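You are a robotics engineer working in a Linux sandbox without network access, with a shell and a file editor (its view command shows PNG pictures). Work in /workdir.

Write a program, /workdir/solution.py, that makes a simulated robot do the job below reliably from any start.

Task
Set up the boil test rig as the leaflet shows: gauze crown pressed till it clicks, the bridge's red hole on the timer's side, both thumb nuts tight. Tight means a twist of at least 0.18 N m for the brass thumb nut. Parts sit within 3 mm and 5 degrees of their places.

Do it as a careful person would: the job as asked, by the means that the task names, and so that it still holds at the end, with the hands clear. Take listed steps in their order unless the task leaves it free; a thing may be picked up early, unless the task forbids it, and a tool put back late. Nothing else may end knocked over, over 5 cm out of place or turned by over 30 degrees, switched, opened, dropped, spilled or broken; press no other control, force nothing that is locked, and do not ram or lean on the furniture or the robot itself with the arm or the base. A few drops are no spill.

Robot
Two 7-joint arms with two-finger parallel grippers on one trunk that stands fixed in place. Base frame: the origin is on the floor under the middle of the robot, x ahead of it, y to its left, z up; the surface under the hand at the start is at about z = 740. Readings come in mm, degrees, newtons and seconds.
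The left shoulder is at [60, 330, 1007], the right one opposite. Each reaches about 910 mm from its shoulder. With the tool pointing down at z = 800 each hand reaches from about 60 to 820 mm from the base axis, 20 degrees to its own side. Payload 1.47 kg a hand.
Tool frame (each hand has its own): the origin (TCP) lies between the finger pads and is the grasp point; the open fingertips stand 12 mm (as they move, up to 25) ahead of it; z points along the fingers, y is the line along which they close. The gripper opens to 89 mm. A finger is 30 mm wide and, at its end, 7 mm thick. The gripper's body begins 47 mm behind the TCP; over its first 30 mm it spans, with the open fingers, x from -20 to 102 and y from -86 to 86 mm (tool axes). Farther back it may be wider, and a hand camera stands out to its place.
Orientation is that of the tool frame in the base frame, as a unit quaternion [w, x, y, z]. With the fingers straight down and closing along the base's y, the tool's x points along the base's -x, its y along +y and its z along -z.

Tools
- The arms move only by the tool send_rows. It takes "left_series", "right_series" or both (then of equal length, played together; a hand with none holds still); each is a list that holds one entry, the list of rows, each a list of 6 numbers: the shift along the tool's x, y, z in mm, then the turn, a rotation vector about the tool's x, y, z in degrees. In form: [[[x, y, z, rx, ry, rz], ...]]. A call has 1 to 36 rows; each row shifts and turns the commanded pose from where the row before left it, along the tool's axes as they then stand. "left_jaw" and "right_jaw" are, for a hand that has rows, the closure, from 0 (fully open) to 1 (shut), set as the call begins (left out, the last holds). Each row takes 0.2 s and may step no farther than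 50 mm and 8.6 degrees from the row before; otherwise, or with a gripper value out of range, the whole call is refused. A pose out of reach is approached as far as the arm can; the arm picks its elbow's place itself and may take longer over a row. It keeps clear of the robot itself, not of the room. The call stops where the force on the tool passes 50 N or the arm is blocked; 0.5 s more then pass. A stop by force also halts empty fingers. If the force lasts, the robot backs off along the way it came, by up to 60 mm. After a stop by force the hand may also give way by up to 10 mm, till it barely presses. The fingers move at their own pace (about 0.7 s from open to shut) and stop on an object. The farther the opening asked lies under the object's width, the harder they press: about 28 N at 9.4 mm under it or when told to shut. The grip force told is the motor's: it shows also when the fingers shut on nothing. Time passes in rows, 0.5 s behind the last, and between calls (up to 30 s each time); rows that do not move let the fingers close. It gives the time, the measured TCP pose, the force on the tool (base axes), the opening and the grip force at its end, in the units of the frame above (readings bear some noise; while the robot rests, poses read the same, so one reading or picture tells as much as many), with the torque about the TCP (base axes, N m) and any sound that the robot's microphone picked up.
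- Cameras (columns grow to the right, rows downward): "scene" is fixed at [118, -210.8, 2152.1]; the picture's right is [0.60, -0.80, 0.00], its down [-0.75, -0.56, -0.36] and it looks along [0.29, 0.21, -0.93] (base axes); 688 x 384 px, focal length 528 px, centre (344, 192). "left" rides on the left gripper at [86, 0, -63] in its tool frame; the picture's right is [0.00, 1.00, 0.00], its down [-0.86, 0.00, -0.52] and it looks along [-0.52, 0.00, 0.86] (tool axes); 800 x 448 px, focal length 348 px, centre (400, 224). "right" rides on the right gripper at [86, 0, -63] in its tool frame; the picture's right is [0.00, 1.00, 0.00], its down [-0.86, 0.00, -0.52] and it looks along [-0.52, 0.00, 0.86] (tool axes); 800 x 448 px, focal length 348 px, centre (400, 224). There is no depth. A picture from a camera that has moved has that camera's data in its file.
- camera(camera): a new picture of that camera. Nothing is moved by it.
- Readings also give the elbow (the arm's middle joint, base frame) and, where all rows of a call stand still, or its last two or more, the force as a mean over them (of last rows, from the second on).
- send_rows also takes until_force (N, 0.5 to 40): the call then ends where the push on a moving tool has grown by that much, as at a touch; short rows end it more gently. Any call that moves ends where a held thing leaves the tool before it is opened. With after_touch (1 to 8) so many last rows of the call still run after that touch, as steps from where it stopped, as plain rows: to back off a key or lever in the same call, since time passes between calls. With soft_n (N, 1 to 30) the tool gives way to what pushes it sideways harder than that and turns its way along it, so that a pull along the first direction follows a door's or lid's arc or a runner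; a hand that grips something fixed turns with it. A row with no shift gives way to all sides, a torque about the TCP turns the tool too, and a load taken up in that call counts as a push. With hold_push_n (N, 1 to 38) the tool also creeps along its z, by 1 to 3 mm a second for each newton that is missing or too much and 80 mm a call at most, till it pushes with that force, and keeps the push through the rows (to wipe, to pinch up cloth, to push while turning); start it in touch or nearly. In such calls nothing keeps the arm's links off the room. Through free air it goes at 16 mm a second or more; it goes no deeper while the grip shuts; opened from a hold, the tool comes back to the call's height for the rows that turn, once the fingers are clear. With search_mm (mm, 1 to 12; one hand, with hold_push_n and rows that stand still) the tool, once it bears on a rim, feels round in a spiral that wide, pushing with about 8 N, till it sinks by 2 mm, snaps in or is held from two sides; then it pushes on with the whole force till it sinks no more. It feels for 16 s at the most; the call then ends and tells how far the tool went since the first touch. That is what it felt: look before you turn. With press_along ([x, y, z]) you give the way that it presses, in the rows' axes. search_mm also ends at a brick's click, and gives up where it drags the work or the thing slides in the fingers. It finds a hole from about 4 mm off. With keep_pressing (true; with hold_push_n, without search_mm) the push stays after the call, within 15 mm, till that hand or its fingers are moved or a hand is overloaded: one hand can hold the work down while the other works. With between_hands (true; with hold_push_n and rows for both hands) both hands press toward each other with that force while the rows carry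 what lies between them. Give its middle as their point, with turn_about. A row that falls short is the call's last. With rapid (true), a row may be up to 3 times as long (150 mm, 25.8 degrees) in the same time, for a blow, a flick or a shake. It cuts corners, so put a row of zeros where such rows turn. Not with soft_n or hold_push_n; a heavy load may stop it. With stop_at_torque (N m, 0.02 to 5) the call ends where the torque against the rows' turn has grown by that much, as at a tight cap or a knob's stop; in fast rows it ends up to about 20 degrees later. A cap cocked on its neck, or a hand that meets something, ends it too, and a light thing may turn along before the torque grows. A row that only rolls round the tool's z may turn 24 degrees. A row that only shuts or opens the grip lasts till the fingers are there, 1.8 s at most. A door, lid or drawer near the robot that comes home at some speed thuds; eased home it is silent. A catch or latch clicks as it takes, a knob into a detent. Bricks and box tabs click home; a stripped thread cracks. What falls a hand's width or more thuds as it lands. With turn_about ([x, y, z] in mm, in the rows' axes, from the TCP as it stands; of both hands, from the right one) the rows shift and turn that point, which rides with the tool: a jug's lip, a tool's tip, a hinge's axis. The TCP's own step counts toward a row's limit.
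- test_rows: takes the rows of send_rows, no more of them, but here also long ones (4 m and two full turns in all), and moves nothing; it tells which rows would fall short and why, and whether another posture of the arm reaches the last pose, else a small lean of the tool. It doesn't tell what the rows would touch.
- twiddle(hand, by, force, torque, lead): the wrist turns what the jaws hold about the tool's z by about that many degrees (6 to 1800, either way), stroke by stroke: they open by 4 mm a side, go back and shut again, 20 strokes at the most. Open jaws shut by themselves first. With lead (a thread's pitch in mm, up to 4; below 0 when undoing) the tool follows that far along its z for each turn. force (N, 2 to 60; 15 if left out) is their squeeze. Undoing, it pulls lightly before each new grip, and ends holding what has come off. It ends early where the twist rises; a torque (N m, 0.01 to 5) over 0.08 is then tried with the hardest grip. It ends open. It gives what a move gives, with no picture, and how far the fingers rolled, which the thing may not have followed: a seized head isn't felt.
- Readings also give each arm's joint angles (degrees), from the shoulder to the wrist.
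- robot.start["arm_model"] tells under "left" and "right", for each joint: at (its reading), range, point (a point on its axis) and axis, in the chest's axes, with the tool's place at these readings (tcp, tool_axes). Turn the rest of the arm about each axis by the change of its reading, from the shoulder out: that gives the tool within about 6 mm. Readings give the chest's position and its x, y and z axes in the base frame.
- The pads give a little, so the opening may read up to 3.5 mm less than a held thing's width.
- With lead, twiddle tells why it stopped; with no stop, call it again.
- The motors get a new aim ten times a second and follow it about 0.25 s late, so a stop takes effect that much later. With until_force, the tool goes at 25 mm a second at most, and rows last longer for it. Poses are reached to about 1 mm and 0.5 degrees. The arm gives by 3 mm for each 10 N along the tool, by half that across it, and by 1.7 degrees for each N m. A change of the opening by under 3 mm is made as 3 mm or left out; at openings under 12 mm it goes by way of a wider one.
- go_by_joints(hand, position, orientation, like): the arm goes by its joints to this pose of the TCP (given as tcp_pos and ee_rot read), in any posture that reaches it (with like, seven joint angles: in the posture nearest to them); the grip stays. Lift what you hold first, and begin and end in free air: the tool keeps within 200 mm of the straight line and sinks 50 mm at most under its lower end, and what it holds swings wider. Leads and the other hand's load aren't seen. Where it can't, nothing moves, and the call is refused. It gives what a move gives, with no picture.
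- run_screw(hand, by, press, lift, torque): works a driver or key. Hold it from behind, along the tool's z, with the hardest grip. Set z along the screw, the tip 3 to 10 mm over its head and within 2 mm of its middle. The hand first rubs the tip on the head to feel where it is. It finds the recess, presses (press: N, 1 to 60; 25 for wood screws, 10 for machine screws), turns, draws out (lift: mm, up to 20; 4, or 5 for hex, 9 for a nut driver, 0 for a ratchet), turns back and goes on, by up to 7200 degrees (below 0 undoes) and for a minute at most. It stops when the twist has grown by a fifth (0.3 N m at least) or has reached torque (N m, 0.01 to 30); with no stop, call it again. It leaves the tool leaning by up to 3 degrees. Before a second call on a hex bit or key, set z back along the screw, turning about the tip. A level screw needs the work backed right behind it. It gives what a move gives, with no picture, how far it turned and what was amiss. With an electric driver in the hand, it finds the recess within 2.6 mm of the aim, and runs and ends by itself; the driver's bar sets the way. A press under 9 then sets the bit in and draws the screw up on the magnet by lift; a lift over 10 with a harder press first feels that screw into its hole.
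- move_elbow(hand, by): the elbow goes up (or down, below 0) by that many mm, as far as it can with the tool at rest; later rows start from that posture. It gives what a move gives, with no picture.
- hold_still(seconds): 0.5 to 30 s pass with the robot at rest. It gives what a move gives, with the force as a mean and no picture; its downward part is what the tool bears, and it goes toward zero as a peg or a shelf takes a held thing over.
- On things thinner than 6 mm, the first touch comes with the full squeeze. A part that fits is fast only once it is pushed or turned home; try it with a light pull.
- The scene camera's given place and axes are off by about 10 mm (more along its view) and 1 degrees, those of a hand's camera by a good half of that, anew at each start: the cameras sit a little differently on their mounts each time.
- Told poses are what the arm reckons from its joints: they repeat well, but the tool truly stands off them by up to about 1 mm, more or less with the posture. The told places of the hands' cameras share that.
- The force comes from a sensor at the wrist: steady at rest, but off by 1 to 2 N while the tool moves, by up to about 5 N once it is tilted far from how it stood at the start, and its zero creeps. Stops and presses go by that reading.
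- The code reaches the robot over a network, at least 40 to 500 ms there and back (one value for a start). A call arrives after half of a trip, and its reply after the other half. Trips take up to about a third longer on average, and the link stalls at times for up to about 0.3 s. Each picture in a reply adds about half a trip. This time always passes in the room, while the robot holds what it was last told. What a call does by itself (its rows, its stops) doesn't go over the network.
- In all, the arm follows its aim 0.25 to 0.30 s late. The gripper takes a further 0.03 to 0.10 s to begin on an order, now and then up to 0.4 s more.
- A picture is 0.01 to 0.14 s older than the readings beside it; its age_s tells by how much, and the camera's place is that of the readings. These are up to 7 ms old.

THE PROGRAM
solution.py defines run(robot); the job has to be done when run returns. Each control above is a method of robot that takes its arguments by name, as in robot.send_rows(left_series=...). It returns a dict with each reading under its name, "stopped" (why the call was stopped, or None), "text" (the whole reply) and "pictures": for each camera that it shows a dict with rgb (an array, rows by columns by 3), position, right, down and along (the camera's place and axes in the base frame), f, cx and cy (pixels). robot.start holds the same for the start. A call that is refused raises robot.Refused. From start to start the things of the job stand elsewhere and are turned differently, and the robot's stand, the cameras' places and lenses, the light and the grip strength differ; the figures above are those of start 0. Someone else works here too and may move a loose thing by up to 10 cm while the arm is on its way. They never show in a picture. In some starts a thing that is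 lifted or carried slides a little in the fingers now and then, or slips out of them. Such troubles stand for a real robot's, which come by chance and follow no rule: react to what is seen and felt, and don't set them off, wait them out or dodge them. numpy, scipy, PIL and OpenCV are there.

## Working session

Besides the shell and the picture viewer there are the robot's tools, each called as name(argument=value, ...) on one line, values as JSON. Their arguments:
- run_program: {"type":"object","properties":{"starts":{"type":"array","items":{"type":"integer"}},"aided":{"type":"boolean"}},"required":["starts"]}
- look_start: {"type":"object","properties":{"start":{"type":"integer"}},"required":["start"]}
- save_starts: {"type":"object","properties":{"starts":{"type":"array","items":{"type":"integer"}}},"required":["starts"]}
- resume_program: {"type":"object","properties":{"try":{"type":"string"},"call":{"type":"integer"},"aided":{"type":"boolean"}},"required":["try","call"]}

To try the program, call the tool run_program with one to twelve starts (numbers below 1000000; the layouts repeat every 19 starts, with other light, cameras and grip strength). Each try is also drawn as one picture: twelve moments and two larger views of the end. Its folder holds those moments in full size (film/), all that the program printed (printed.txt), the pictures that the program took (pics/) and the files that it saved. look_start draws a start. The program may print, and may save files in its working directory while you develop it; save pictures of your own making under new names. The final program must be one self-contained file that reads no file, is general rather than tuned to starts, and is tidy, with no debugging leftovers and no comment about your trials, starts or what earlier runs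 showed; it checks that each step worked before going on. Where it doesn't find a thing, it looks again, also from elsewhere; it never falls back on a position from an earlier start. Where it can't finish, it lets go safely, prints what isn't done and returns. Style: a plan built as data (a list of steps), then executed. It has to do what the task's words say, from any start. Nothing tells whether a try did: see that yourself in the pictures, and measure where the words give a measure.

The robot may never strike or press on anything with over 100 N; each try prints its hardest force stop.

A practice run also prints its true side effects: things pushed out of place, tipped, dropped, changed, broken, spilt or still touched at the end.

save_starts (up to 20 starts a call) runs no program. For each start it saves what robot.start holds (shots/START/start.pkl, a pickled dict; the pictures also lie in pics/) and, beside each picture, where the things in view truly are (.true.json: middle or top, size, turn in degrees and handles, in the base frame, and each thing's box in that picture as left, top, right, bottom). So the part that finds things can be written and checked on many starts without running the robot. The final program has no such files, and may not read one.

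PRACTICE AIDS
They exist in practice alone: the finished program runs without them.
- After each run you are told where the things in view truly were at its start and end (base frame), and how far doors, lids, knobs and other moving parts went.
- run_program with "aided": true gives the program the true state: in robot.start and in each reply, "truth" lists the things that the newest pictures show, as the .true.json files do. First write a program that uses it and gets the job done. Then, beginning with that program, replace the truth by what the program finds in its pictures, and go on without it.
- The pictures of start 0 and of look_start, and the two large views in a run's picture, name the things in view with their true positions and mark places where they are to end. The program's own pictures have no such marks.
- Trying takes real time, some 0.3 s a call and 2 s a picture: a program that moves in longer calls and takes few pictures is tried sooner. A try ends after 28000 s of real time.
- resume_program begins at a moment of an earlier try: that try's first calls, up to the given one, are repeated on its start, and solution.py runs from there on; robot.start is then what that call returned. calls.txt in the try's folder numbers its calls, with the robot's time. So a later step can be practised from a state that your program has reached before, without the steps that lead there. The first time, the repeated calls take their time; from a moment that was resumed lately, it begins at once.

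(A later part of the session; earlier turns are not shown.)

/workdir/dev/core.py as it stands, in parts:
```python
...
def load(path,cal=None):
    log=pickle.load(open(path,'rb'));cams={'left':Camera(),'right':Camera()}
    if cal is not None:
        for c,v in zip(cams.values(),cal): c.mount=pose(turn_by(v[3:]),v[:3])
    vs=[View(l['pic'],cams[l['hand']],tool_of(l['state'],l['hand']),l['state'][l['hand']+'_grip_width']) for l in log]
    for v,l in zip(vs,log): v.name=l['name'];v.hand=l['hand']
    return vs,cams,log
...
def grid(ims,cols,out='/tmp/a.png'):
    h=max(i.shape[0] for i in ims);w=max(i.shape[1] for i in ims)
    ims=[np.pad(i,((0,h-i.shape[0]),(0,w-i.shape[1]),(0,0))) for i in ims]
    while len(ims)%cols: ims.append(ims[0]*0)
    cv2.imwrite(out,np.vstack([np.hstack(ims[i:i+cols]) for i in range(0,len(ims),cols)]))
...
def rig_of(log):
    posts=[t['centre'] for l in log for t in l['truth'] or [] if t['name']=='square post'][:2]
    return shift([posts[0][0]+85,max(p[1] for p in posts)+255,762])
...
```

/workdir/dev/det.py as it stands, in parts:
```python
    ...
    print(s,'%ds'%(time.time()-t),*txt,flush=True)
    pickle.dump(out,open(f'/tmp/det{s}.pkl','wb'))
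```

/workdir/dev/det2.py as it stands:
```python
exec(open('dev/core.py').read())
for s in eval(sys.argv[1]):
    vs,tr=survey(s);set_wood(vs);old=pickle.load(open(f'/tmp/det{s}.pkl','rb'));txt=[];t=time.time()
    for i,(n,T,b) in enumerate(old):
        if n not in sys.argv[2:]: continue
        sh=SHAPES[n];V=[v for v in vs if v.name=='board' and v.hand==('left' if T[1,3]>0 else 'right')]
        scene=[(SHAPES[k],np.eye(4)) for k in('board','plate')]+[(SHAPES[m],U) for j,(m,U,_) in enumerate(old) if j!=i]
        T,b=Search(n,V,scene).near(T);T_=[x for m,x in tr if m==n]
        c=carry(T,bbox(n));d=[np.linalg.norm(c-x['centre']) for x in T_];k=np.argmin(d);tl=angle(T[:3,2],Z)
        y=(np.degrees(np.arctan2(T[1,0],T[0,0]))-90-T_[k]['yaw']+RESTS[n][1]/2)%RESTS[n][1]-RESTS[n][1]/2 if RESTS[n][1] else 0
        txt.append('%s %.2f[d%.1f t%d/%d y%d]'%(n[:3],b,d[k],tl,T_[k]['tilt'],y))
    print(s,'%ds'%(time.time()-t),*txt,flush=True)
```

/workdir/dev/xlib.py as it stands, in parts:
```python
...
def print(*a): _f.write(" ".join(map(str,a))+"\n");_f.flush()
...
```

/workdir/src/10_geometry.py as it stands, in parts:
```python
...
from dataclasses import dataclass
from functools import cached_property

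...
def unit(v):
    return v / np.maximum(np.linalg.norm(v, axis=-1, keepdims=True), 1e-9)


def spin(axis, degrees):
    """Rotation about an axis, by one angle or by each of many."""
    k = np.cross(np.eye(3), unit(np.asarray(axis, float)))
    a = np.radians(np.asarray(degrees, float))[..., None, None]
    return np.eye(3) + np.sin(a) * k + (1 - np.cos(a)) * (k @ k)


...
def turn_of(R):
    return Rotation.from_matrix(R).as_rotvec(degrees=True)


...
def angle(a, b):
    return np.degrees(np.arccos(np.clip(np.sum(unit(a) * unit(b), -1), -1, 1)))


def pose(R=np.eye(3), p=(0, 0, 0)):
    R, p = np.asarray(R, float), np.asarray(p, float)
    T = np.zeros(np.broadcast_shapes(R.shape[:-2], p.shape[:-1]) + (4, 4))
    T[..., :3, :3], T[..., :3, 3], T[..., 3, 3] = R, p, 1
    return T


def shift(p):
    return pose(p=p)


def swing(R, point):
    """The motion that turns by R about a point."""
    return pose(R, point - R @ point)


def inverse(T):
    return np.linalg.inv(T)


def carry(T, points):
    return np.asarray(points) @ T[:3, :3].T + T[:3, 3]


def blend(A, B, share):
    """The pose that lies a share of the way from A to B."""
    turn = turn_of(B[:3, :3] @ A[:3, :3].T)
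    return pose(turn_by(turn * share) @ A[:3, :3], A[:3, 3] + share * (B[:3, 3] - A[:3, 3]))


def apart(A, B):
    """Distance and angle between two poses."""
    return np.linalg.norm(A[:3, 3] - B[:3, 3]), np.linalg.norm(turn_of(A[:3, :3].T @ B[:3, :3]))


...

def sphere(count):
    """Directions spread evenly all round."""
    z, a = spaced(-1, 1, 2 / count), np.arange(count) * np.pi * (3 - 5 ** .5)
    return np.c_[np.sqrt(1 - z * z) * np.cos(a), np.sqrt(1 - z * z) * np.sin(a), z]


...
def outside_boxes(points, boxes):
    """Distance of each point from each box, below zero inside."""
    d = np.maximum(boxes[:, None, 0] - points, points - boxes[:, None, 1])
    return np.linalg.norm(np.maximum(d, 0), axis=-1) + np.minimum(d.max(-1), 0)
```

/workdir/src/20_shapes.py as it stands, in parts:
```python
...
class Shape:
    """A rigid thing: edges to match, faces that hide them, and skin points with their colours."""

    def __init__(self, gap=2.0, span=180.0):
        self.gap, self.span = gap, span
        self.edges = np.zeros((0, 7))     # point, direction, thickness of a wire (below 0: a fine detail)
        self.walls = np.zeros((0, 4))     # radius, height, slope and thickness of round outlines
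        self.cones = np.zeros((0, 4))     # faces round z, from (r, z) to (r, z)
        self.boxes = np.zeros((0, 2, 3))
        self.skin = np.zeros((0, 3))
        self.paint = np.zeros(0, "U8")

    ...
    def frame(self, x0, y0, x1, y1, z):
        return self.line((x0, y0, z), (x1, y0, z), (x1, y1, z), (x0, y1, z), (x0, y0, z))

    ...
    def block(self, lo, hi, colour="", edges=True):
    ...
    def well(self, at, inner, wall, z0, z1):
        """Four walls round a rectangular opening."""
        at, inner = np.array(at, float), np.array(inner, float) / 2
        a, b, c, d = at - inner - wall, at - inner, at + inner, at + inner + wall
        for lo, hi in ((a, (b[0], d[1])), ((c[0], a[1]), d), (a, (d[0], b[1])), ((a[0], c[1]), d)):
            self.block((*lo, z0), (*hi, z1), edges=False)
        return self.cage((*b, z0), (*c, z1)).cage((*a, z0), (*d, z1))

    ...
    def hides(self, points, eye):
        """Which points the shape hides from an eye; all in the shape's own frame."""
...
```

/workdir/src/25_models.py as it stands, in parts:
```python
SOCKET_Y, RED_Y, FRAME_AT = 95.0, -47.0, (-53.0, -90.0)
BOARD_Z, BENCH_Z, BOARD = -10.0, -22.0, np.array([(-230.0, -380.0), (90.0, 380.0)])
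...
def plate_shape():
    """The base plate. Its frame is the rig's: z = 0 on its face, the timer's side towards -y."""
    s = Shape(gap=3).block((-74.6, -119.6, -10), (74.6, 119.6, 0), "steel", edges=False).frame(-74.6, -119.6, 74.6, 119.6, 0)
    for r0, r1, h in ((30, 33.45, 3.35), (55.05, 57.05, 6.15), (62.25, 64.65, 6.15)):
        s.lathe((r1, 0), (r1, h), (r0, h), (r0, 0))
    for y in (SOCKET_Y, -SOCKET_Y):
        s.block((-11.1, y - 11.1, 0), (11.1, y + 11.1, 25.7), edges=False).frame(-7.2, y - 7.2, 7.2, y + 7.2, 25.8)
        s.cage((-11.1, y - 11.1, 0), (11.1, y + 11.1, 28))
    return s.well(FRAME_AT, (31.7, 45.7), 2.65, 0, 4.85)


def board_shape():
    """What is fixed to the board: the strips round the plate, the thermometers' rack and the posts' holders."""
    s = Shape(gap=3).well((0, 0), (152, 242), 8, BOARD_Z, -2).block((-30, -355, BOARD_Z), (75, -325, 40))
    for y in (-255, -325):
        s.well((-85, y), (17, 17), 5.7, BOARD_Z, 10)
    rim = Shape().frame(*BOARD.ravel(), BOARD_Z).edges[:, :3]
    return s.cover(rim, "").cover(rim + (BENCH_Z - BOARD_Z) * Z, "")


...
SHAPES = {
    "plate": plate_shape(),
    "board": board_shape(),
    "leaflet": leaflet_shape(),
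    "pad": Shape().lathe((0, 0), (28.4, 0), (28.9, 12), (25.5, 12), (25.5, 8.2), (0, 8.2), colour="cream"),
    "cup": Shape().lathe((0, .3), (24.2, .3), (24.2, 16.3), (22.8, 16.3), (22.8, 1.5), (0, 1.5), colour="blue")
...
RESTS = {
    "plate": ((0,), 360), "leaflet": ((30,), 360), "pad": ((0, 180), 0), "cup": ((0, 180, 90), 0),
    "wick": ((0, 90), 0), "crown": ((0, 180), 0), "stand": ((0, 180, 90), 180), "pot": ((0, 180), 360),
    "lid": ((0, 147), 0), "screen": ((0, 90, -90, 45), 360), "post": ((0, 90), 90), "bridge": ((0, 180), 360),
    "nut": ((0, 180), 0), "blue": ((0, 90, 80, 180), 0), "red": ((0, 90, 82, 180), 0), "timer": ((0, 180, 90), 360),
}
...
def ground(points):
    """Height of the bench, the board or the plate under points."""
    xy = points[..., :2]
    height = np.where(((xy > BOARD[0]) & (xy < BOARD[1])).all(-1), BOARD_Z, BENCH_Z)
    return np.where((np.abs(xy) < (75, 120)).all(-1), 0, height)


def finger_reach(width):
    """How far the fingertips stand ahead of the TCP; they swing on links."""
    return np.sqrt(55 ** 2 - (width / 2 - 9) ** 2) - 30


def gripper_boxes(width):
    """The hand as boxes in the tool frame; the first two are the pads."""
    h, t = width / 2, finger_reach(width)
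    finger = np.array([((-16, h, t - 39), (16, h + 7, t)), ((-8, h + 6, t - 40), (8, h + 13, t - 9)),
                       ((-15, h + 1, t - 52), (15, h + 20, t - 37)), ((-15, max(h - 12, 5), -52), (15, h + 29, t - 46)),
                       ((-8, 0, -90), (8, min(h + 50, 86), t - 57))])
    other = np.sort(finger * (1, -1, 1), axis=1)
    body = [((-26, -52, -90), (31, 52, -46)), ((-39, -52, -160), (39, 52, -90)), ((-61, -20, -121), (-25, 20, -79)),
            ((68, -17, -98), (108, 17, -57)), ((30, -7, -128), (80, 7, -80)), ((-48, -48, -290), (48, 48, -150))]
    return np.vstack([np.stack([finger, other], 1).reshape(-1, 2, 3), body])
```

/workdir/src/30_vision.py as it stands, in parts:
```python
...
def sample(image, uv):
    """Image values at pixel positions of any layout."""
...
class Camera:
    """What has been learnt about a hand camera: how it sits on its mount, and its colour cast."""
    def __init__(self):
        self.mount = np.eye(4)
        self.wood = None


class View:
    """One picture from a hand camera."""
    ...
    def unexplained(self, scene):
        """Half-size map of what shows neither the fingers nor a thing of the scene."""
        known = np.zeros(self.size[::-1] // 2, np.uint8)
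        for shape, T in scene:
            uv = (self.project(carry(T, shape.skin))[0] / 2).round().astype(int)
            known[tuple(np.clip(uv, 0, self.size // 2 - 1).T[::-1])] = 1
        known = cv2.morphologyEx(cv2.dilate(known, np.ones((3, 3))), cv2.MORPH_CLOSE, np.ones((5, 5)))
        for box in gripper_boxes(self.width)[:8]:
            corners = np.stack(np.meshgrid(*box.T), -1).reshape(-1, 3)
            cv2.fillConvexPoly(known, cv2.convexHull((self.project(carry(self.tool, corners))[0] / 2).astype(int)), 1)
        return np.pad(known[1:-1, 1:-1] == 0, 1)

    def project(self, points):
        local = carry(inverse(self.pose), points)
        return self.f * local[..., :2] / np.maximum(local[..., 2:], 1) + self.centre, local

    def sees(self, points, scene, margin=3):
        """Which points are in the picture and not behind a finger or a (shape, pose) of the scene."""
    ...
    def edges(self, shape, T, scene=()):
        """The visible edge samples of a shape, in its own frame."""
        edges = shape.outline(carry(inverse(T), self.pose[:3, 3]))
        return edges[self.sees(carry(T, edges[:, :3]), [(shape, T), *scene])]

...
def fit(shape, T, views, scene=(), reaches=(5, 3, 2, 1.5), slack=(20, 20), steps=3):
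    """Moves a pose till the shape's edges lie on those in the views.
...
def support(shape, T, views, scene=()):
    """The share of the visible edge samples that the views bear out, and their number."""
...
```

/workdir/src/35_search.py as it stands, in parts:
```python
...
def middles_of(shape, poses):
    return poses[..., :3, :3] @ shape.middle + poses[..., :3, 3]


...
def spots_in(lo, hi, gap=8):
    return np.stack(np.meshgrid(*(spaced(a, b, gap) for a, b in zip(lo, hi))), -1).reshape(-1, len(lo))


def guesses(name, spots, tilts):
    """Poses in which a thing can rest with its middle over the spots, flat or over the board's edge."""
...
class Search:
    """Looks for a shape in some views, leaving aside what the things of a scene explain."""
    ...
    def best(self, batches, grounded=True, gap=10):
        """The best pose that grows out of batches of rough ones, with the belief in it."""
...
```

```bash
cd /workdir && cat > src/40_arm.py <<'E'


# ---------------------------------------------------------------- arms

DOWN = np.diag([-1.0, 1.0, -1.0])    # fingers straight down, the camera on the robot's side
OPEN, LENS, GAZE = 88.9, np.array([86.0, 0, -63]), unit(np.array([-.52, 0, .86]))
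PLATE_HEIGHT = 762.0                 # a first guess, till a hand has touched the plate
JOINT_LIMITS = np.array([(-80, -80, -30, 30, -110, 12, -168), (85, 100, 30, 160, 110, 160, 168)], float)


class Trouble(Exception):
    """A step did not go as planned; it is tried again from what is then seen."""


def facing(yaw, pitch=0.0):
    return spin(Z, yaw) @ spin(Y, -np.asarray(pitch, float)) @ DOWN


def line(A, B, gap):
    """Poses from A to B, without A, no farther apart than a row may step."""
    distance, turn = apart(A, B)
    count = int(max(distance / gap, turn / 7.5)) + 1
    return [blend(A, B, (k + 1) / count) for k in range(count)]


class Arm:
    """One arm with its hand and camera. Poses are given in the rig's frame."""

    def __init__(self, robot, hand):
        self.robot, self.hand, self.side = robot, hand, 1 if hand == "left" else -1
        self.reply, self.camera, self.rig = robot.start, Camera(), shift(PLATE_HEIGHT * Z)
        self.load = self.hold = None    # the thing in the hand, and its pose in the tool frame
        model = robot.start["arm_model"][hand]
        chest = pose(np.transpose(robot.start["chest axes"]), robot.start["chest position"])
        self.zero, self.pivots = np.array(model["at"]), carry(chest, model["point"])
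        self.axes = unit(np.array(model["axis"]) @ chest[:3, :3].T)
        self.tip = chest @ pose(Rotation.from_matrix(np.transpose(model["tool_axes"])).as_matrix(), model["tcp"])

    def reading(self, name):
        return np.array(self.reply[f"{self.hand}_{name}"])

    @property
    def tool(self):
        R = Rotation.from_quat(np.roll(self.reading("ee_rot"), -1)).as_matrix()
        return inverse(self.rig) @ pose(R, self.reading("tcp_pos"))

    @property
    def width(self):
        return float(self.reading("grip_width"))

    def forward(self, joints):
        """Tool poses for rows of joint angles, with a point on each joint's axis and its direction."""
        T, pivots, axes = np.tile(inverse(self.rig), (len(joints), 1, 1)), [], []
        for pivot, axis, angles in zip(self.pivots, self.axes, (joints - self.zero).T):
            pivots.append(T[:, :3, :3] @ pivot + T[:, :3, 3])
            axes.append(T[:, :3, :3] @ axis)
            T = T @ swing(spin(axis, angles), pivot)
        return T @ self.tip, np.stack(pivots, 1), np.stack(axes, 1)

    def solve(self, goals, rounds=14):
        """Joint angles with the elbow up that come closest to the goals, and how far they fall short."""
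        reach, turn = (self.rig @ goals)[:, :2, 3] - self.pivots[0, :2], -(self.rig @ goals)[:, :2, 0]
        bearing, yaw = (self.side * np.degrees(np.arctan2(v[:, 1], v[:, 0])) for v in (reach, turn))
        joints = np.tile([0.0, 25, 0, 95, 0, 70, 0], (len(goals), 1))
        joints[:, 0], joints[:, 6] = -bearing, (yaw - bearing) % 360 - 180
        for _ in range(rounds):
            T, pivots, axes = self.forward(joints)
            twist = Rotation.from_matrix(goals[:, :3, :3] @ T[:, :3, :3].swapaxes(1, 2)).as_rotvec()
            error = np.c_[goals[:, :3, 3] - T[:, :3, 3], 200 * twist]
            J = np.dstack([np.cross(axes, T[:, None, :3, 3] - pivots), 200 * axes])
            J[:, 2] = 0
            J[:, 3] *= (joints[:, 3:4] > JOINT_LIMITS[0, 3]) | ((J[:, 3] * error).sum(1, keepdims=True) > 0)
            step = np.degrees(np.linalg.solve(J @ J.swapaxes(1, 2) + 60 * np.eye(7), J @ error[..., None])[..., 0])
            joints += step / np.maximum(1, np.abs(step).max(1, keepdims=True) / 35)
            joints[:, 6] = (joints[:, 6] + 180) % 360 - 180
            joints[:, :6] = np.clip(joints[:, :6], *JOINT_LIMITS[:, :6])
        return joints, np.linalg.norm(error, axis=1)

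    def strain(self, goals):
        """A cost of each goal that grows towards the joints' limits; infinite out of reach."""
        if not len(goals):
            return np.zeros(0)
        joints, short = self.solve(goals)
        room = np.minimum(joints - JOINT_LIMITS[0], JOINT_LIMITS[1] - joints)
        return np.where((short < .5) & (room[:, 6] > 0), 1.5 * np.exp(-np.abs(room[:, 3:]) / 10).sum(1), np.inf)

    def send(self, poses, width=None, **options):
        """Sends the tool through poses that are a row apart. Tells why it stopped, if it did."""
        if width is not None:
            options[f"{self.hand}_jaw"] = float(np.clip(1 - width / OPEN, 0, 1))
        for first in range(0, len(poses), 36):
            chain = np.array([self.tool, *poses[first:first + 36]])
            steps = inverse(chain[:-1]) @ chain[1:]
            rows = np.c_[steps[:, :3, 3], turn_of(steps[:, :3, :3])].round(3)
            self.reply = self.robot.send_rows(**{f"{self.hand}_series": [rows.tolist()]}, **options)
            if self.reply["stopped"]:
                break
        return self.reply["stopped"]

    def move(self, goal, gap=25, **options):
        return self.send(line(self.tool, goal, gap), **options)

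    def grip(self, width):
        self.send([self.tool], width)

    def fold(self, goal):
        """Goes by the joints into the posture with the elbow up, from whichever the arm is in."""
        T = self.rig @ goal
        self.reply = self.robot.go_by_joints(
            hand=self.hand, position=T[:3, 3].tolist(), like=self.solve(goal[None], 40)[0][0].tolist(),
            orientation=np.roll(Rotation.from_matrix(T[:3, :3]).as_quat(), 1).tolist())

    def view(self):
        view = View(self.robot.camera(camera=self.hand)["pictures"][self.hand], self.camera, self.tool, self.width)
        view.told = inverse(self.rig) @ view.told
        return view
E
cat > src/45_grips.py <<'E'


# ---------------------------------------------------------------- grips

@dataclass
class Grips:
    """Ways to hold a thing: tool poses in its frame, its width there and how much each is disliked."""
    poses: np.ndarray
    widths: np.ndarray
    costs: np.ndarray

    def __getitem__(self, index):
        return Grips(self.poses[index], self.widths[index], self.costs[index])


def pinches(width, band, depths, places=((0, 0, 0),), pitches=None, slides=(0,), dislike=lambda pitch: 0):
    """Grips on a band of heights, at places (x, y, yaw); the fingertips reach so deep into the band."""
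    steep = (4, 8, 14, 22, 32, 45, 60, 75, 90, 105, 120, 135, 150, 165)
    rows = []
    for (x, y, yaw), pitch, depth, slide in product(places, pitches or (0, 180, *steep, *-np.array(steep)), depths, slides):
        R = facing(yaw, pitch)
        z = band[1] - depth / 2 if abs(pitch) <= 90 else band[0] + depth / 2
        tcp = (x, y, z) + R @ (slide, 0, max(depth / 2, 6 * abs(R[2, 0])) - finger_reach(width))
        rows.append((pose(R, tcp), width, (pitch / 45) ** 2 + dislike(pitch) + .5 * depths.index(depth) + abs(slide) / 20))
    return rows


def grips_of(*rows):
    return Grips(*(np.array(column) for column in zip(*sum(rows, []))))


def round_about(yaws, radius=0.0):
    """Places round an axis, where the fingers close along the radius; the camera on either side."""
    return [(*(radius * spin(Z, yaw)[:2, 0]), yaw + turn) for yaw in yaws for turn in (90, -90)]


def dial_grips(length):
    """A thermometer is best held so that the camera sees its tip beside the dial."""
    return pinches(33.6, (length - 10.6, length), (10,), slides=(0, 8, -8), dislike=lambda pitch: 4 * (-90 < pitch < -15))


SLIGHT = (0, 4, -4, 8, -8, 14, -14, 22, -22, 32, -32, 45, -45)
GRIPS = {
    "pad": grips_of(pinches(57.8, (0, 12), (6.5, 5))),
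    "cup": grips_of(pinches(52.4, (3, 16.3), (10, 8.5))),
    "wick": grips_of(pinches(43, (0, 20.6), (7, 5))),
    "crown": grips_of(pinches(52.6, (0, 16), (11, 8))),
    "stand": grips_of(pinches(73, (0, 63), (28, 17), round_about(range(0, 90, 15)) + round_about([90]))),
    "pot": grips_of(pinches(62.6, (0, 58.4), (20, 13), round_about(range(45, 136, 15)))),
    "lid": grips_of(pinches(17, (9, 24.2), (12, 9), pitches=SLIGHT)),
    "screen": grips_of(pinches(3, (0, 84), (16, 9), round_about(range(-70, 71, 20), 58.7))),
    "post": grips_of(pinches(13.8, (0, 140), (34, 22))),
    "bridge": grips_of(pinches(29.8, (0, 9.8), (7.5, 6), [(0, 22, -90), (0, -22, 90)], SLIGHT)),
    "nut": grips_of(pinches(29.6, (5.9, 15), (9, 7), pitches=(2, -2, 180, *SLIGHT), dislike=lambda pitch: abs(pitch))),
    "blue": grips_of(dial_grips(94)),
    "red": grips_of(dial_grips(116)),
    "timer": grips_of(pinches(29.6, (0, 18), (11, 8), round_about([0])), pinches(43.6, (0, 18), (11, 8), round_about([90]))),
}


def clearance(tools, boxes, points, far=25.0):
    """How far the boxes of a hand keep from the points, and from the ground, at each tool pose."""
    corners = np.array([list(product(*box.T)) for box in boxes]).reshape(-1, 3)
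    world = corners @ tools[:, :3, :3].swapaxes(1, 2) + tools[:, None, :3, 3]
    lo, hi = world.min((0, 1)) - far, world.max((0, 1)) + far
    points, gaps = points[((points > lo) & (points < hi)).all(1)], np.full(len(tools), far)
    for part in np.array_split(np.arange(len(tools)), len(tools) * len(points) // 300000 + 1):
        local = ((points - tools[part, None, :3, 3]) @ tools[part, :3, :3]).astype(np.float32)
        owner, index = np.nonzero(((local > corners.min(0) - far) & (local < corners.max(0) + far)).all(-1))
        if len(owner):
            np.minimum.at(gaps, part[owner], outside_boxes(local[owner, index], boxes.astype(np.float32)).min(0))
    return gaps, (world[..., 2] - ground(world)).min(1)


def swept(boxes, distance):
    """The room that boxes take when the hand comes from so far behind."""
    return boxes - [0 * Z, 0 * Z] - np.array([distance * Z, 0 * Z])


def turns_of(name):
    """Turns about its z that leave a thing as it is."""
    return pose(spin(Z, np.arange(0, 360, RESTS[name][1] or 15)))


def handling(arm, name, T, grips, obstacles, rise, spread):
    """What each grip costs on a thing at T, and the best tool pose for it.

    The hand comes or leaves along its fingers, opened by the spread, and moves the thing upright by the rise.
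    """
    tools = T @ turns_of(name) @ grips.poses[:, None]
    lean = angle(tools[..., :3, 2], -Z)
    costs = np.where(lean < 66, (lean / 35) ** 2, np.inf)
    own = carry(T, SHAPES[name].skin[::len(SHAPES[name].skin) // 500 + 1])
    for width in np.unique(grips.widths):
        shut, opened = gripper_boxes(width), swept(gripper_boxes(min(width + spread, OPEN)), 40)
        tests = ((shut, obstacles, 0), (opened, obstacles, 0), (opened, own, 0), (shut[2:], own, 0),
                 (shut, obstacles, min(rise, 40) / 2), (shut, obstacles, min(rise, 40)))
        for boxes, points, lift in tests:
            alive = np.isfinite(costs) & (grips.widths == width)[:, None]
            if alive.any():
                gap, height = clearance(shift(lift * Z) @ tools[alive], boxes, points, 10.0)
                costs[alive] += np.where(np.minimum(gap, height) > .8, 2 * np.exp(-gap / 3) + np.exp(-height / 2), np.inf)
    for lift in (0, rise):
        alive = np.isfinite(costs)
        costs[alive] += arm.strain(shift(lift * Z) @ tools[alive])
    return costs.min(1), tools[np.arange(len(tools)), costs.argmin(1)]
E
sed -i 's/return boxes - \[0 \* Z, 0 \* Z\] - np.array(\[distance \* Z, 0 \* Z\])/return boxes - [distance * Z, 0 * Z]/' src/45_grips.py
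sed -i 's/^from functools import cached_property/from functools import cached_property\nfrom itertools import product/; /^from scipy.ndimage/d' src/10_geometry.py
cat > /tmp/t.py <<'E'
exec(open('dev/core.py').read())
class Rb: start=pickle.load(open('shots/0/start.pkl','rb'))
for k,g in GRIPS.items(): print(k,len(g.costs),len(g.costs)*len(turns_of(k)),len(SHAPES[k].skin))
for h in('left','right'):
    a=Arm(Rb,h);rng=np.random.default_rng(0)
    q=rng.uniform((-40,0,0,31,-80,15,-165),(60,70,0,140,80,130,165),(4000,7));T=a.forward(q)[0];m=(angle(T[:,:3,2],-Z)<66)&(T[:,2,3]>-20)&(T[:,2,3]<300);T=T[m];q=q[m]
    for r in (10,14,20,40):
        t=time.time();j,e=a.solve(T,r);print(h,r,len(T),time.time()-t,(e<.5).mean(),(np.abs(j-q).max(1)<2).mean())
E
python3 /tmp/t.py
```

```text
pad 60 1440 1329
cup 60 1440 1462
wick 60 1440 929
crown 60 1440 776
stand 840 1680 492
pot 840 840 4026
lid 26 624 1663
screen 960 960 1916
post 60 240 1124
bridge 52 52 2214
nut 32 768 548
blue 90 2160 737
red 90 2160 748
timer 240 240 602
left 10 1189 0.05599784851074219 1.0 1.0
left 14 1189 0.0658562183380127 1.0 1.0
left 20 1189 0.09285473823547363 1.0 1.0
left 40 1189 0.19063043594360352 1.0 1.0
right 10 1190 0.04739522933959961 1.0 1.0
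right 14 1190 0.06576848030090332 1.0 1.0
right 20 1190 0.09261894226074219 1.0 1.0
right 40 1190 0.18355250358581543 1.0 1.0
```

```bash
cd /workdir && python3 - <<'E'
import re
p='src/20_shapes.py';s=open(p).read()
s=s.replace('''    def __init__(self, gap=2.0, span=180.0):
        self.gap, self.span = gap, span
''','''    def __init__(self, gap=2.0, span=180.0, backdrop=False):
        self.gap, self.span = gap, span
        self.backdrop = backdrop          # other things may lie on it or in front of it
''')
open(p,'w').write(s)
p='src/25_models.py';s=open(p).read()
s=s.replace('''    s = Shape(gap=3).block((-74.6, -119.6, -10), (74.6, 119.6, 0), "steel", edges=False).frame(-74.6, -119.6, 74.6, 119.6, 0)
''','''    s = Shape(gap=3, backdrop=True).frame(-74.6, -119.6, 74.6, 119.6, 0)
    s.block((-74.6, -119.6, -10), (74.6, 119.6, 0), "steel", edges=False)
''').replace('s = Shape(gap=3).well((0, 0), (152, 242), 8, BOARD_Z, -2).block((-30, -355, BOARD_Z), (75, -325, 40))','s = Shape(gap=3, backdrop=True).well((0, 0), (152, 242), 8, BOARD_Z, -2)\n    s.block((-30, -355, BOARD_Z), (75, -325, 40))')
open(p,'w').write(s)
p='src/30_vision.py';s=open(p).read()
s=s.replace('''            uv = (self.project(carry(T, shape.skin))[0] / 2).round().astype(int)
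''','''            points = self.edges(shape, T)[:, :3] if shape.backdrop else shape.skin
            uv = (self.project(carry(T, points))[0] / 2).round().astype(int)
''').replace("self.wood = None","self.wood = np.array([170.0, 135.0, 90.0])")
open(p,'w').write(s)
E
cat > src/50_bench.py <<'E'


# ---------------------------------------------------------------- the bench: what lies where, and ways over it

LOOSE = ("bridge", "post", "post", "timer", "nut", "nut", "cup", "wick", "crown", "lid", "pad", "blue", "red",
         "pot", "stand", "screen", "screen")
AREA = ((-300, -470), (180, 470))
# For the left hand; the right one mirrors them. Lookouts: place in the base frame, yaw, pitch.
LOOKOUTS = (((400, 230, 1080), 20, -8), ((480, 80, 1080), 0, -8), ((480, 330, 1080), 0, 0))
PARKING = ((330, 450, 1050), 60, 0)
# Views of the board: point looked at, yaw, pitch.
OVERVIEWS = (((-170, 330), 30, -20), ((20, 300), 30, -10), ((-10, 280), 100, -15), ((-180, 200), 180, -20),
             ((-20, 230), 265, -15))


@dataclass(eq=False)
class Thing:
    name: str
    pose: np.ndarray
    loose: bool = True

    @property
    def shape(self):
        return SHAPES[self.name]

    @property
    def middle(self):
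        return middles_of(self.shape, self.pose)


def aimed(point, distance, R):
    """Tool poses from which the camera looks at a point."""
    return pose(R, point - R @ (LENS + distance * GAZE))


class Bench:
    """The robot's knowledge of the things, with the ways to look at them and to move among them."""

    def __init__(self, robot):
        self.arms = [Arm(robot, "right"), Arm(robot, "left")]
        self.things = []

    def scene(self, *but):
        return [(thing.shape, thing.pose) for thing in self.things if thing not in but]

    def obstacles(self, *but):
        points = np.vstack([np.zeros((0, 3))] + [carry(T, shape.skin) for shape, T in self.scene(*but)])
        return points[points[:, 2] > ground(points) + .1]

    def room(self, arm, tools, width):
        """How far the hand and its load keep from everything else at each tool pose."""
        points = self.obstacles(arm.load)[::2]
        gaps = np.minimum(*clearance(tools, gripper_boxes(width), points, 30.0))
        if arm.load:
            held = tools @ arm.hold
            hull = arm.load.shape.hull @ held[:, :3, :3].swapaxes(1, 2) + held[:, None, :3, 3]
            beside = cKDTree(points).query(hull, distance_upper_bound=30)[0]
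            gaps = np.minimum(gaps, np.minimum(beside, hull[..., 2] - ground(hull)).min(1))
        return gaps

    def station(self, arm, place, yaw, pitch):
        return inverse(arm.rig) @ pose(facing(arm.side * yaw, pitch), np.multiply(place, (1, arm.side, 1)))

    def park(self, arm):
        goal = self.station(arm, *PARKING)
        if apart(arm.tool, goal)[0] > 10:
            self.swing_to(arm, goal)

    def travel(self, arm, goal, width=None):
        """Takes a hand to a pose, with the other one out of its way."""
        self.park(self.arms[arm is self.arms[0]])
        self.swing_to(arm, goal, width)

    def swing_to(self, arm, goal, width=None):
        """Up as far as needed, over by evenly turning joints, and down."""
        start, ways = arm.tool, []
        for height in np.arange(min(start[2, 3], goal[2, 3]), max(start[2, 3], goal[2, 3], 360), 20):
            ends = np.array([shift(max(height - T[2, 3], 0) * Z) @ T for T in (start, goal)])
            joints = arm.solve(ends, 30)[0]
            ways.append((self.room(arm, arm.forward(np.linspace(*joints, 40))[0], max(arm.width, width or 0)).min(), joints))
            if ways[-1][0] > 20:
                break
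        joints = max(ways, key=lambda way: way[0])[1]
        dense = arm.forward(np.linspace(*joints, 11))[0]
        rows = int(10 * (np.array([apart(*pair) for pair in zip(dense, dense[1:])]) / (42, 7)).max()) + 2
        over = arm.forward(np.linspace(*joints, rows))[0]
        path = line(start, over[0], 30) + [over[0]] if apart(start, over[0])[0] > 3 else []
        path += list(over[1:])
        path += [over[-1]] + line(over[-1], goal, 30) if apart(over[-1], goal)[0] > 3 else [goal]
        stopped = arm.send(path, width)
        if stopped or max(apart(arm.tool, goal)) > 6:
            raise Trouble(stopped or "the hand did not get there")

    def glance(self, arm, tool):
        """A view from a pose, or from as near to it as the arm reaches."""
        self.travel(arm, arm.forward(arm.solve(tool[None], 30)[0])[0][0], OPEN)
        return arm.view()

    def find_plate(self, arm):
        """Moves an arm's idea of the rig's frame to where its camera sees the plate."""
        spots = spots_in((450, -250, 0), (850, 250, 1), 10) * (1, 1, 0) + PLATE_HEIGHT * Z
        poses = pose(spin(Z, np.arange(-24, 25, 6))[:, None], spots).reshape(-1, 4, 4)
        for lookout in LOOKOUTS:
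            view = self.glance(arm, self.station(arm, *lookout))
            T, belief = Search("plate", [view]).best([inverse(arm.rig) @ poses], False)
            if belief > .25:
                return self.reframe(arm, pose(spin(Z, turn_of(T[:3, :3])[2]), T[:3, 3] * (1, 1, 0)), [view])
        raise Trouble("the base plate is not to be seen")

    def reframe(self, arm, T, views):
        arm.rig = arm.rig @ T
        for view in views:
            view.told, view.tool = inverse(T) @ view.told, inverse(T) @ view.tool
        return views

    def calibrate(self, arm):
        """Learns the camera's mount and the plate's pose from views all round it and one light touch."""
        plate, first = SHAPES["plate"], self.find_plate(arm)
        board = np.c_[spots_in(*BOARD), np.full(len(spots_in(*BOARD)), BOARD_Z)]
        board = board[first[0].sees(board, ()) & (ground(board) == BOARD_Z)]
        arm.camera.wood = np.median(sample(first[0].rgb, first[0].project(board)[0]), 0)
        views = [self.glance(arm, pose(facing(arm.side * yaw), 190 * Z)) for yaw in (0, 85, 170, 255)]
        sightings = [Search("plate", [view]).near(np.eye(4), False)[0] for view in views]
        self.reframe(arm, calibrate(views, sightings), first + views)
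        views += [self.glance(arm, pose(facing(arm.side * yaw), 85 * Z)) for yaw in (255, 170, 85, 0)]
        over = arm.forward(arm.solve(pose(DOWN, 45 * Z)[None], 30)[0])[0][0]
        arm.move(over, width=0)
        if not arm.move(shift(-35 * Z) @ over, 3, until_force=3):
            raise Trouble("the plate is not where it was seen")
        height = carry(arm.tool, list(product((-11, 11), (0,), (finger_reach(0),))))[:, 2].min() - .05
        arm.move(shift(45 * Z) @ over)
        for reaches in ((8, 5, 3, 2), (3, 2, 1.5)):
            T = calibrate(views, [fit(plate, np.eye(4), [view], (), reaches, (4, .6)) for view in views], height)
            height, views = 0, self.reframe(arm, T, first + views)[1:]
        if support(plate, np.eye(4), views)[0] < .3:
            raise Trouble("the camera does not show the plate clearly")
        return first + views[:4]

    def overview(self, arm):
        return [self.glance(arm, aimed((x, arm.side * y, BOARD_Z), 350, facing(arm.side * yaw, pitch)))
                for (x, y), yaw, pitch in OVERVIEWS]

    def survey(self):
        """Finds the rig, the leaflet and all the parts."""
        high, views = [], []
        for arm in self.arms:
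            arm.fold(self.station(arm, *LOOKOUTS[0]))
        for arm in self.arms:
            high += self.calibrate(arm)
            views += self.overview(arm)
        self.things = [Thing("plate", np.eye(4), False), Thing("board", np.eye(4), False)]
        feet = spots_in((100, -120, BENCH_Z - 1), (260, 120, BENCH_Z + 1))
        cards = pose(spin(Z, np.arange(-30, 31, 2))[:, None] @ spin(Y, 30), feet).reshape(-1, 4, 4)
        self.things.append(Thing("leaflet", Search("leaflet", high, self.scene()).best([cards], False)[0], False))
        for name in LOOSE:
            tilts = RESTS[name][0] if name in ("blue", "red", "screen") else (0,)
            self.things.append(Thing(name, Search(name, views, self.scene()).best(guesses(name, spots_in(*AREA), tilts))[0]))

    def look_round(self, arm, thing, count):
        """Views of a thing from close by and from different sides, where little hides it."""
        R = facing(*np.array(list(product(range(0, 360, 20), (-20, -5, 12, 28)))).T)
        tools = np.vstack([aimed(thing.middle, distance + thing.shape.radius, R) for distance in (150, 200, 260)])
        costs = arm.strain(tools) + np.repeat((0, .4, 1), len(R))
        tools, costs = tools[np.isfinite(costs)], costs[np.isfinite(costs)]
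        costs += np.where(self.room(arm, tools, OPEN) > 22, 0, np.inf)
        eyes, points = tools[:, :3, :3] @ LENS + tools[:, :3, 3], carry(thing.pose, thing.shape.hull[:24])
        near = [(shape, inverse(T)) for shape, T in self.scene(thing)
                if np.linalg.norm(middles_of(shape, T) - thing.middle) < shape.radius + 120]
        for k in np.flatnonzero(np.isfinite(costs)):
            costs[k] += 4 * np.any([shape.hides(carry(back, points), carry(back, eyes[k])) for shape, back in near], 0).mean()
        views = []
        while len(views) < count and np.isfinite(costs).any():
            k = np.argmin(costs + angle(tools[:, :3, 0], arm.tool[:3, 0]) / 200)
            views.append(self.glance(arm, tools[k]))
            costs += 4 * np.exp(-(angle(eyes - thing.middle, eyes[k] - thing.middle) / 30) ** 2)
        if not views:
            raise Trouble(f"no hand can look at the {thing.name}")
        return views

    def arm_for(self, thing):
        return self.arms[int(thing.middle[1] + self.arms[0].rig[1, 3] > 0)]

    def examine(self, arm, thing):
        """Takes a close look at a loose thing; looks for it around and then all over if it is gone."""
        for reach in (20, 20, 20):
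            views = self.look_round(arm, thing, 3)
            search, middle = Search(thing.name, views, self.scene(thing)), thing.middle
            spots = spots_in(middle[:2] - reach, middle[:2] + reach, 5)
            found = [search.near(thing.pose), search.best(guesses(thing.name, spots, RESTS[thing.name][0]), gap=5)]
            thing.pose, belief = max(found, key=lambda pair: pair[1])
            return belief
E
cat > src/60_job.py <<'E'


# ---------------------------------------------------------------- the job

@dataclass(frozen=True)
class Step:
    text: str
    part: str
    seat: tuple          # x, y, z and yaw of the part in the rig's frame
    host: str            # the thing that takes it
    entry: float         # how far above its seat the part meets that thing
    drop: float = 0.0    # how far above its seat it may be let go
    finish: str = ""

    @property
    def pose(self):
        return pose(spin(Z, self.seat[3]), self.seat[:3])


PLAN = [
    Step("heat pad in the inner ring", "pad", (0, 0, 0, 0), "plate", 3.4),
    Step("burner cup on the pad", "cup", (0, 0, 8, 0), "pad", 4),
    Step("wick in the cup", "wick", (0, 0, 9.5, 0), "cup", 15, drop=3),
    Step("gauze crown clicked onto the cup", "crown", (0, 0, 19.5, 0), "cup", 11, finish="press"),
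    Step("mesh stand round the burner", "stand", (0, 0, 0, 0), "plate", 36),
    Step("pot on the stand", "pot", (0, 0, 57.2, 0), "stand", 6),
    Step("lid on the pot", "lid", (0, 0, 109.6, 0), "pot", 6),
    Step("far windscreen in the groove", "screen", (0, 0, 0, 0), "plate", 6.2),
    Step("near windscreen in the groove", "screen", (0, 0, 0, 180), "plate", 6.2),
    Step("left post in its socket", "post", (0, SOCKET_Y, 0, 0), "plate", 28),
    Step("right post in its socket", "post", (0, -SOCKET_Y, 0, 0), "plate", 28),
    Step("bridge on the posts, red hole on the timer's side", "bridge", (0, 0, 140, 0), "post", 18),
    Step("left thumb nut tight", "nut", (0, SOCKET_Y, 150, 0), "post", 8, finish="screw"),
    Step("right thumb nut tight", "nut", (0, -SOCKET_Y, 150, 0), "post", 8, finish="screw"),
    Step("blue thermometer in the blue hole", "blue", (0, 0, 72, 0), "bridge", 78, drop=8),
    Step("red thermometer in the red hole", "red", (0, RED_Y, 50, 0), "bridge", 100, drop=8),
    Step("timer in its frame", "timer", (*FRAME_AT, 0, 0), "plate", 5),
]
PICK_SPREAD, PUT_SPREAD, HOVER = 13.0, 9.0, 22.0


@dataclass
class Move:
    """One carry: a hand takes a thing at one tool pose and lets it go at another."""
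    cost: float
    arm: Arm
    thing: Thing
    width: float
    take: np.ndarray
    leave: np.ndarray


def rise_of(thing):
    """How far a thing has to go straight up before it is free."""
    return 60.0 if thing.name in ("post", "blue", "red") and thing.pose[2, 2] > .9 else 30.0


class Job(Bench):
    def options(self, thing, step):
        """For each hand, the costs and tool poses of a thing's grips where it lies and in its seat."""
        grips, obstacles = GRIPS[thing.name], self.obstacles(thing)
        return [(arm, *handling(arm, thing.name, thing.pose, grips, obstacles, rise_of(thing), PICK_SPREAD),
                 *handling(arm, thing.name, shift(step.drop * Z) @ step.pose, grips, obstacles, step.entry + HOVER, PUT_SPREAD))
                for arm in self.arms]

    def direct(self, thing, step):
        grips, moves = GRIPS[thing.name], []
        for arm, here, takes, there, leaves in self.options(thing, step):
            k = np.argmin(here + there + grips.costs)
            moves.append(Move((here + there + grips.costs)[k], arm, thing, grips.widths[k], takes[k], leaves[k]))
        return min(moves, key=lambda move: move.cost)
E
cat > dev/plan.py <<'E'
exec(open('dev/core.py').read())
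def job_of(s):
    class Rb: start=pickle.load(open(f'shots/{s}/start.pkl','rb'))
    j=Job(Rb);C=rig_of(pickle.load(open(f'survey/{s}.pkl','rb')))
    for a in j.arms: a.rig=C
    j.things=[Thing("plate", np.eye(4), False), Thing("board", np.eye(4), False)]+[Thing(n,T,n!='leaflet') for n,T,b in pickle.load(open(f'dev/det/det{s}.pkl','rb'))]
    return j
def pitch_of(T,tool):
    R=(inverse(T)@tool)[:3,:3];return np.degrees(np.arctan2(-R[2,0],-R[2,2]))
if __name__=='__main__':
  for s in eval(sys.argv[1]):
    j=job_of(s);out=[];t=time.time()
    for step in PLAN:
        c=[x for x in j.things if x.name==step.part and x.loose]
        m=min((j.direct(x,step) for x in c),key=lambda m:m.cost)
        if np.isfinite(m.cost): out.append('%s:%s%.0f/p%d'%(step.part[:3],m.arm.hand[0],m.cost,round(pitch_of(m.thing.pose,m.take))))
        else: out.append('%s:NONE%s'%(step.part[:3],[(int(np.isfinite(o[1]).sum()),int(np.isfinite(o[3]).sum())) for o in j.options(m.thing,step)]))
        m.thing.pose=step.pose;m.thing.loose=False
    print(s,'%ds'%(time.time()-t),*out,flush=True)
E
ls /tmp/det*.pkl | wc -l; mkdir -p dev/det; cp /tmp/det*.pkl dev/det/; ls dev/det; export OMP_NUM_THREADS=1 OPENBLAS_NUM_THREADS=1; python3 dev/plan.py '(7,10)'
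```

```text
19
det0.pkl
det1.pkl
det10.pkl
det11.pkl
det12.pkl
det13.pkl
det14.pkl
det15.pkl
det16.pkl
det17.pkl
det18.pkl
det2.pkl
det3.pkl
det4.pkl
det5.pkl
det6.pkl
det7.pkl
det8.pkl
det9.pkl
7 159s pad:r3/p0 cup:l3/p0 wic:l4/p0 cro:r3/p0 sta:l2/p-4 pot:l2/p-4 lid:r3/p8 scr:l11/p60 scr:NONE[(352, 2), (26, 0)] pos:r3/p-4 pos:r3/p4 bri:r4/p4 nut:l2/p0 nut:r2/p0 blu:r2/p-4 red:r7/p45 tim:NONE[(40, 0), (14, 0)]
10 179s pad:r4/p-4 cup:r4/p-8 wic:r4/p-4 cro:l4/p-14 sta:l2/p-14 pot:r2/p-8 lid:r3/p-8 scr:NONE[(42, 8), (0, 4)] scr:NONE[(4, 0), (248, 0)] pos:r4/p-22 pos:r3/p-4 bri:r6/p8 nut:l11/p-8 nut:r31/p-22 blu:NONE[(0, 29), (0, 23)] red:r3/p-14 tim:NONE[(60, 0), (1, 0)]
```

```bash
cd /workdir && python3 - <<'E'
p='src/25_models.py';s=open(p).read()
a=s.index('    finger = np.array([((-16');b=s.index('    other = np.sort')
s=s[:a]+'''    finger = np.array([((-15.5, h, t - 39), (15.5, h + 7, t)), ((-8, h + 6, t - 40), (8, h + 13, t - 9)),
                       ((-15, h + 1, t - 52), (15, h + 20, t - 37)), ((-15, max(h - 12, 5), -52), (15, h + 29, t - 46)),
                       ((-8, 0, -90), (8, h + 40, t - 57)), ((-8, 0, -90), (8, min(h + 53, 86), t - 64))])
'''+s[b:]
open(p,'w').write(s)
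p='src/45_grips.py';s=open(p).read()
a=s.index('def clearance');b=s.index('def swept')
s=s[:a]+'''def clearance(tools, boxes, points, far):
    """How far the boxes of a hand keep from the points (up to far), and from the ground, at each tool pose."""
    corners = np.array([list(product(*box.T)) for box in boxes]).reshape(-1, 3)
    world = corners @ tools[:, :3, :3].swapaxes(1, 2) + tools[:, None, :3, 3]
    points = points[((points > world.min((0, 1)) - far) & (points < world.max((0, 1)) + far)).all(1)]
    origin, cell = corners.min(0) - far - 16, 8.0
    near = np.zeros(((corners.max(0) + far + 24 - origin) // cell).astype(int), bool)
    for lo, hi in ((boxes + [[-far], [far]] - origin) // cell).astype(int):
        near[lo[0]:hi[0] + 1, lo[1]:hi[1] + 1, lo[2]:hi[2] + 1] = True
    back, gaps = inverse(tools @ shift(origin)).astype(np.float32), np.full(len(tools), far)
    points, boxes = points.T.astype(np.float32), (boxes - origin).astype(np.float32)
    for part in np.array_split(np.arange(len(tools)), len(tools) * points.shape[1] // 100000 + 1):
        local = back[part, :3, :3] @ points + back[part, :3, 3:]
        cells = (np.clip(local[:, k] / cell, 0, size - 1).astype(np.int32) for k, size in enumerate(near.shape))
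        owner, index = np.nonzero(near[tuple(cells)])
        np.minimum.at(gaps, part[owner], outside_boxes(local[owner, :, index], boxes).min(0))
    return gaps, (world[..., 2] - ground(world)).min(1)


'''+s[b:]
a=s.index('    own = carry');
s=s[:a]+'''    for lift in (0, rise):
        alive = np.isfinite(costs)
        costs[alive] += arm.strain(shift(lift * Z) @ tools[alive])
    own = carry(T, SHAPES[name].skin[::len(SHAPES[name].skin) // 500 + 1])
    for width in np.unique(grips.widths):
        shut, opened = gripper_boxes(width), swept(gripper_boxes(min(width + spread, OPEN)), 40)
        tests = ((shut[2:], own, 0), (opened, own, 0), (opened, obstacles, 0), (shut, obstacles, 0),
                 (shut, obstacles, min(rise, 40) / 2), (shut, obstacles, min(rise, 40)))
        for boxes, points, lift in tests:
            alive = np.isfinite(costs) & (grips.widths == width)[:, None]
            if alive.any():
                gap, height = clearance(shift(lift * Z) @ tools[alive], boxes, points, 8.0)
                costs[alive] += np.where(np.minimum(gap, height) > .8, (1 - gap / 8) ** 2 + np.exp(-height / 2), np.inf)
    return costs.min(1), tools[np.arange(len(tools)), costs.argmin(1)]
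'''
s=s.replace('pinches(3, (0, 84), (16, 9),','pinches(3, (0, 84), (16, 11, 8),')
open(p,'w').write(s)
p='src/10_geometry.py';s=open(p).read()
s=s.replace('''    d = np.maximum(boxes[:, None, 0] - points, points - boxes[:, None, 1])
    return np.linalg.norm(np.maximum(d, 0), axis=-1) + np.minimum(d.max(-1), 0)
''','''    gaps = (np.maximum(np.maximum(boxes[:, :1, k] - p, p - boxes[:, 1:, k]), 0) for k, p in enumerate(points.T.copy()))
    return np.sqrt(sum(gap * gap for gap in gaps))
''').replace("Distance of each point from each box, below zero inside.","Distance of each point from each box.")
s=s.replace('''def sphere(''','''def thinned(points, gap):
    """One of the points from each cell of a grid."""
    return points[np.unique((points // gap) @ (1e6, 1e3, 1), return_index=True)[1]]


def sphere(''')
open(p,'w').write(s)
p='src/50_bench.py';s=open(p).read()
s=s.replace("return points[points[:, 2] > ground(points) + .1]","points = points[points[:, 2] > ground(points) + .1]\n        return thinned(points[np.argsort(-points[:, 2])], 3.5)")
s=s.replace("self.obstacles(arm.load)[::2]","thinned(self.obstacles(arm.load), 8)")
open(p,'w').write(s)
p='src/60_job.py';s=open(p).read()
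s=s.replace('"plate", 6.2)','"plate", 6.2, drop=2)').replace('"plate", 5)','"plate", 5, drop=2)')
open(p,'w').write(s)
E
export OMP_NUM_THREADS=1 OPENBLAS_NUM_THREADS=1; python3 -m cProfile -s tottime dev/plan.py '(7,10)' 2>&1 | head -20
```

```text
7 16s pad:r1/p0 cup:l1/p0 wic:l2/p4 cro:r1/p4 sta:l1/p-4 pot:l1/p-4 lid:r2/p8 scr:r2/p0 scr:l2/p0 pos:r1/p-4 pos:r1/p4 bri:r3/p8 nut:l1/p0 nut:r1/p0 blu:r0/p-4 red:r6/p45 tim:l4/p22
10 11s pad:r2/p-4 cup:r2/p-8 wic:r2/p-8 cro:l2/p-14 sta:l1/p-14 pot:r1/p-8 lid:r1/p-8 scr:r4/p-22 scr:l3/p-8 pos:r2/p-22 pos:r1/p-4 bri:NONE[(0, 16), (0, 6)] nut:l10/p-8 nut:r28/p-22 blu:NONE[(0, 29), (0, 23)] red:r1/p-14 tim:NONE[(62, 1), (1, 1)]
         7350525 function calls (7333462 primitive calls) in 29.115 seconds

   Ordered by: internal time

   ncalls  tottime  percall  cumtime  percall filename:lineno(function)
     1014    4.862    0.005   12.658    0.012 45_grips.py:61(clearance)
     4764    2.967    0.001    3.027    0.001 _linalg.py:1689(svd)
      340    2.561    0.008   14.557    0.043 40_arm.py:60(solve)
    86689    2.370    0.000    2.370    0.000 {method 'reduce' of 'numpy.ufunc' objects}
     4760    1.807    0.000    6.384    0.001 40_arm.py:51(forward)
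    22152    1.261    0.000    1.261    0.000 10_geometry.py:125(<genexpr>)
    41580    1.095    0.000    3.368    0.000 10_geometry.py:26(spin)
     1057    1.044    0.001    1.786    0.002 25_models.py:130(ground)
     5538    0.898    0.000    0.898    0.000 {method 'nonzero' of 'numpy.ndarray' objects}
     4760    0.782    0.000    0.848    0.000 _linalg.py:382(solve)
    46403    0.662    0.000    2.100    0.000 numeric.py:1556(cross)
    33321    0.641    0.000    1.214    0.000 10_geometry.py:62(swing)
     5538    0.635    0.000    0.635    0.000 {method 'at' of 'numpy.ufunc' objects}
```

```bash
cd /workdir && cat > /tmp/t.py <<'E'
__name__='x';exec(open('dev/plan.py').read())
j=job_of(10)
for t in j.things: print(t.name,t.middle,angle(t.pose[:3,2],Z))
E
python3 /tmp/t.py
```

```text
plate [-1.79 -3.04 -0.47] 0.0
board [ -36.08 -111.85   -4.81] 0.0
bridge [-129.39   -0.57   -4.8 ] 0.5544109572877527
post [ -85.22 -325.24   70.03] 0.753901994201769
post [ -85.18 -254.7    68.67] 0.2317707617356228
timer [ -52.69 -194.93   -0.53] 2.061749876372749
nut [-205.26  102.92   -2.23] 2.33926562951198
nut [-238.87  -12.43  -10.13] 53.67407642683621
cup [-181.26  274.18   -3.6 ] 1.7755729433011262
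wick [-240.87  347.95   -5.81] 23.749726303717335
crown [-78.38 247.33   2.12] 3.267683575310004
lid [-172.01 -352.8    -3.09] 0.34263482994956757
pad [-188.97  200.87   -3.16] 3.6245794676355776
blue [ -48.74 -248.45    7.  ] 89.12331215521365
red [  55.58 -340.51   96.92] 0.9471912261532457
pot [-212.67 -137.21   15.37] 0.26095936309688444
stand [-84.16 371.05  23.49] 1.3589436016880294
screen [ 107.54 -163.99   31.35] 6.601502052386237
screen [ 34.16 260.13  32.18] 0.7149873257115383
leaflet [259.22  19.15 111.91] 29.944750060552714
```

```bash
cd /workdir && export OMP_NUM_THREADS=1 OPENBLAS_NUM_THREADS=1; sed -i 's#/tmp/det{s}.pkl#dev/det/det{s}.pkl#' dev/det.py dev/det2.py; python3 - <<'E'
p='src/45_grips.py';s=open(p).read()
s=s.replace('''    "bridge": grips_of(pinches(29.8, (0, 9.8), (7.5, 6), [(0, 22, -90), (0, -22, 90)], SLIGHT)),''','''    "bridge": grips_of(*(pinches(29.8, (0, 9.8), (7.5, 6), list(product((0,), (y, -y), (90, -90))), SLIGHT,
                                 dislike=lambda pitch: y / 30) for y in (22, 40, 58))),''')
open(p,'w').write(s)
E
(python3 dev/det.py 'range(0,19,2)' > /tmp/d0.txt 2>&1 &) ; (python3 dev/det.py 'range(1,19,2)' > /tmp/d1.txt 2>&1 &) ; echo started
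```

```text
started
```

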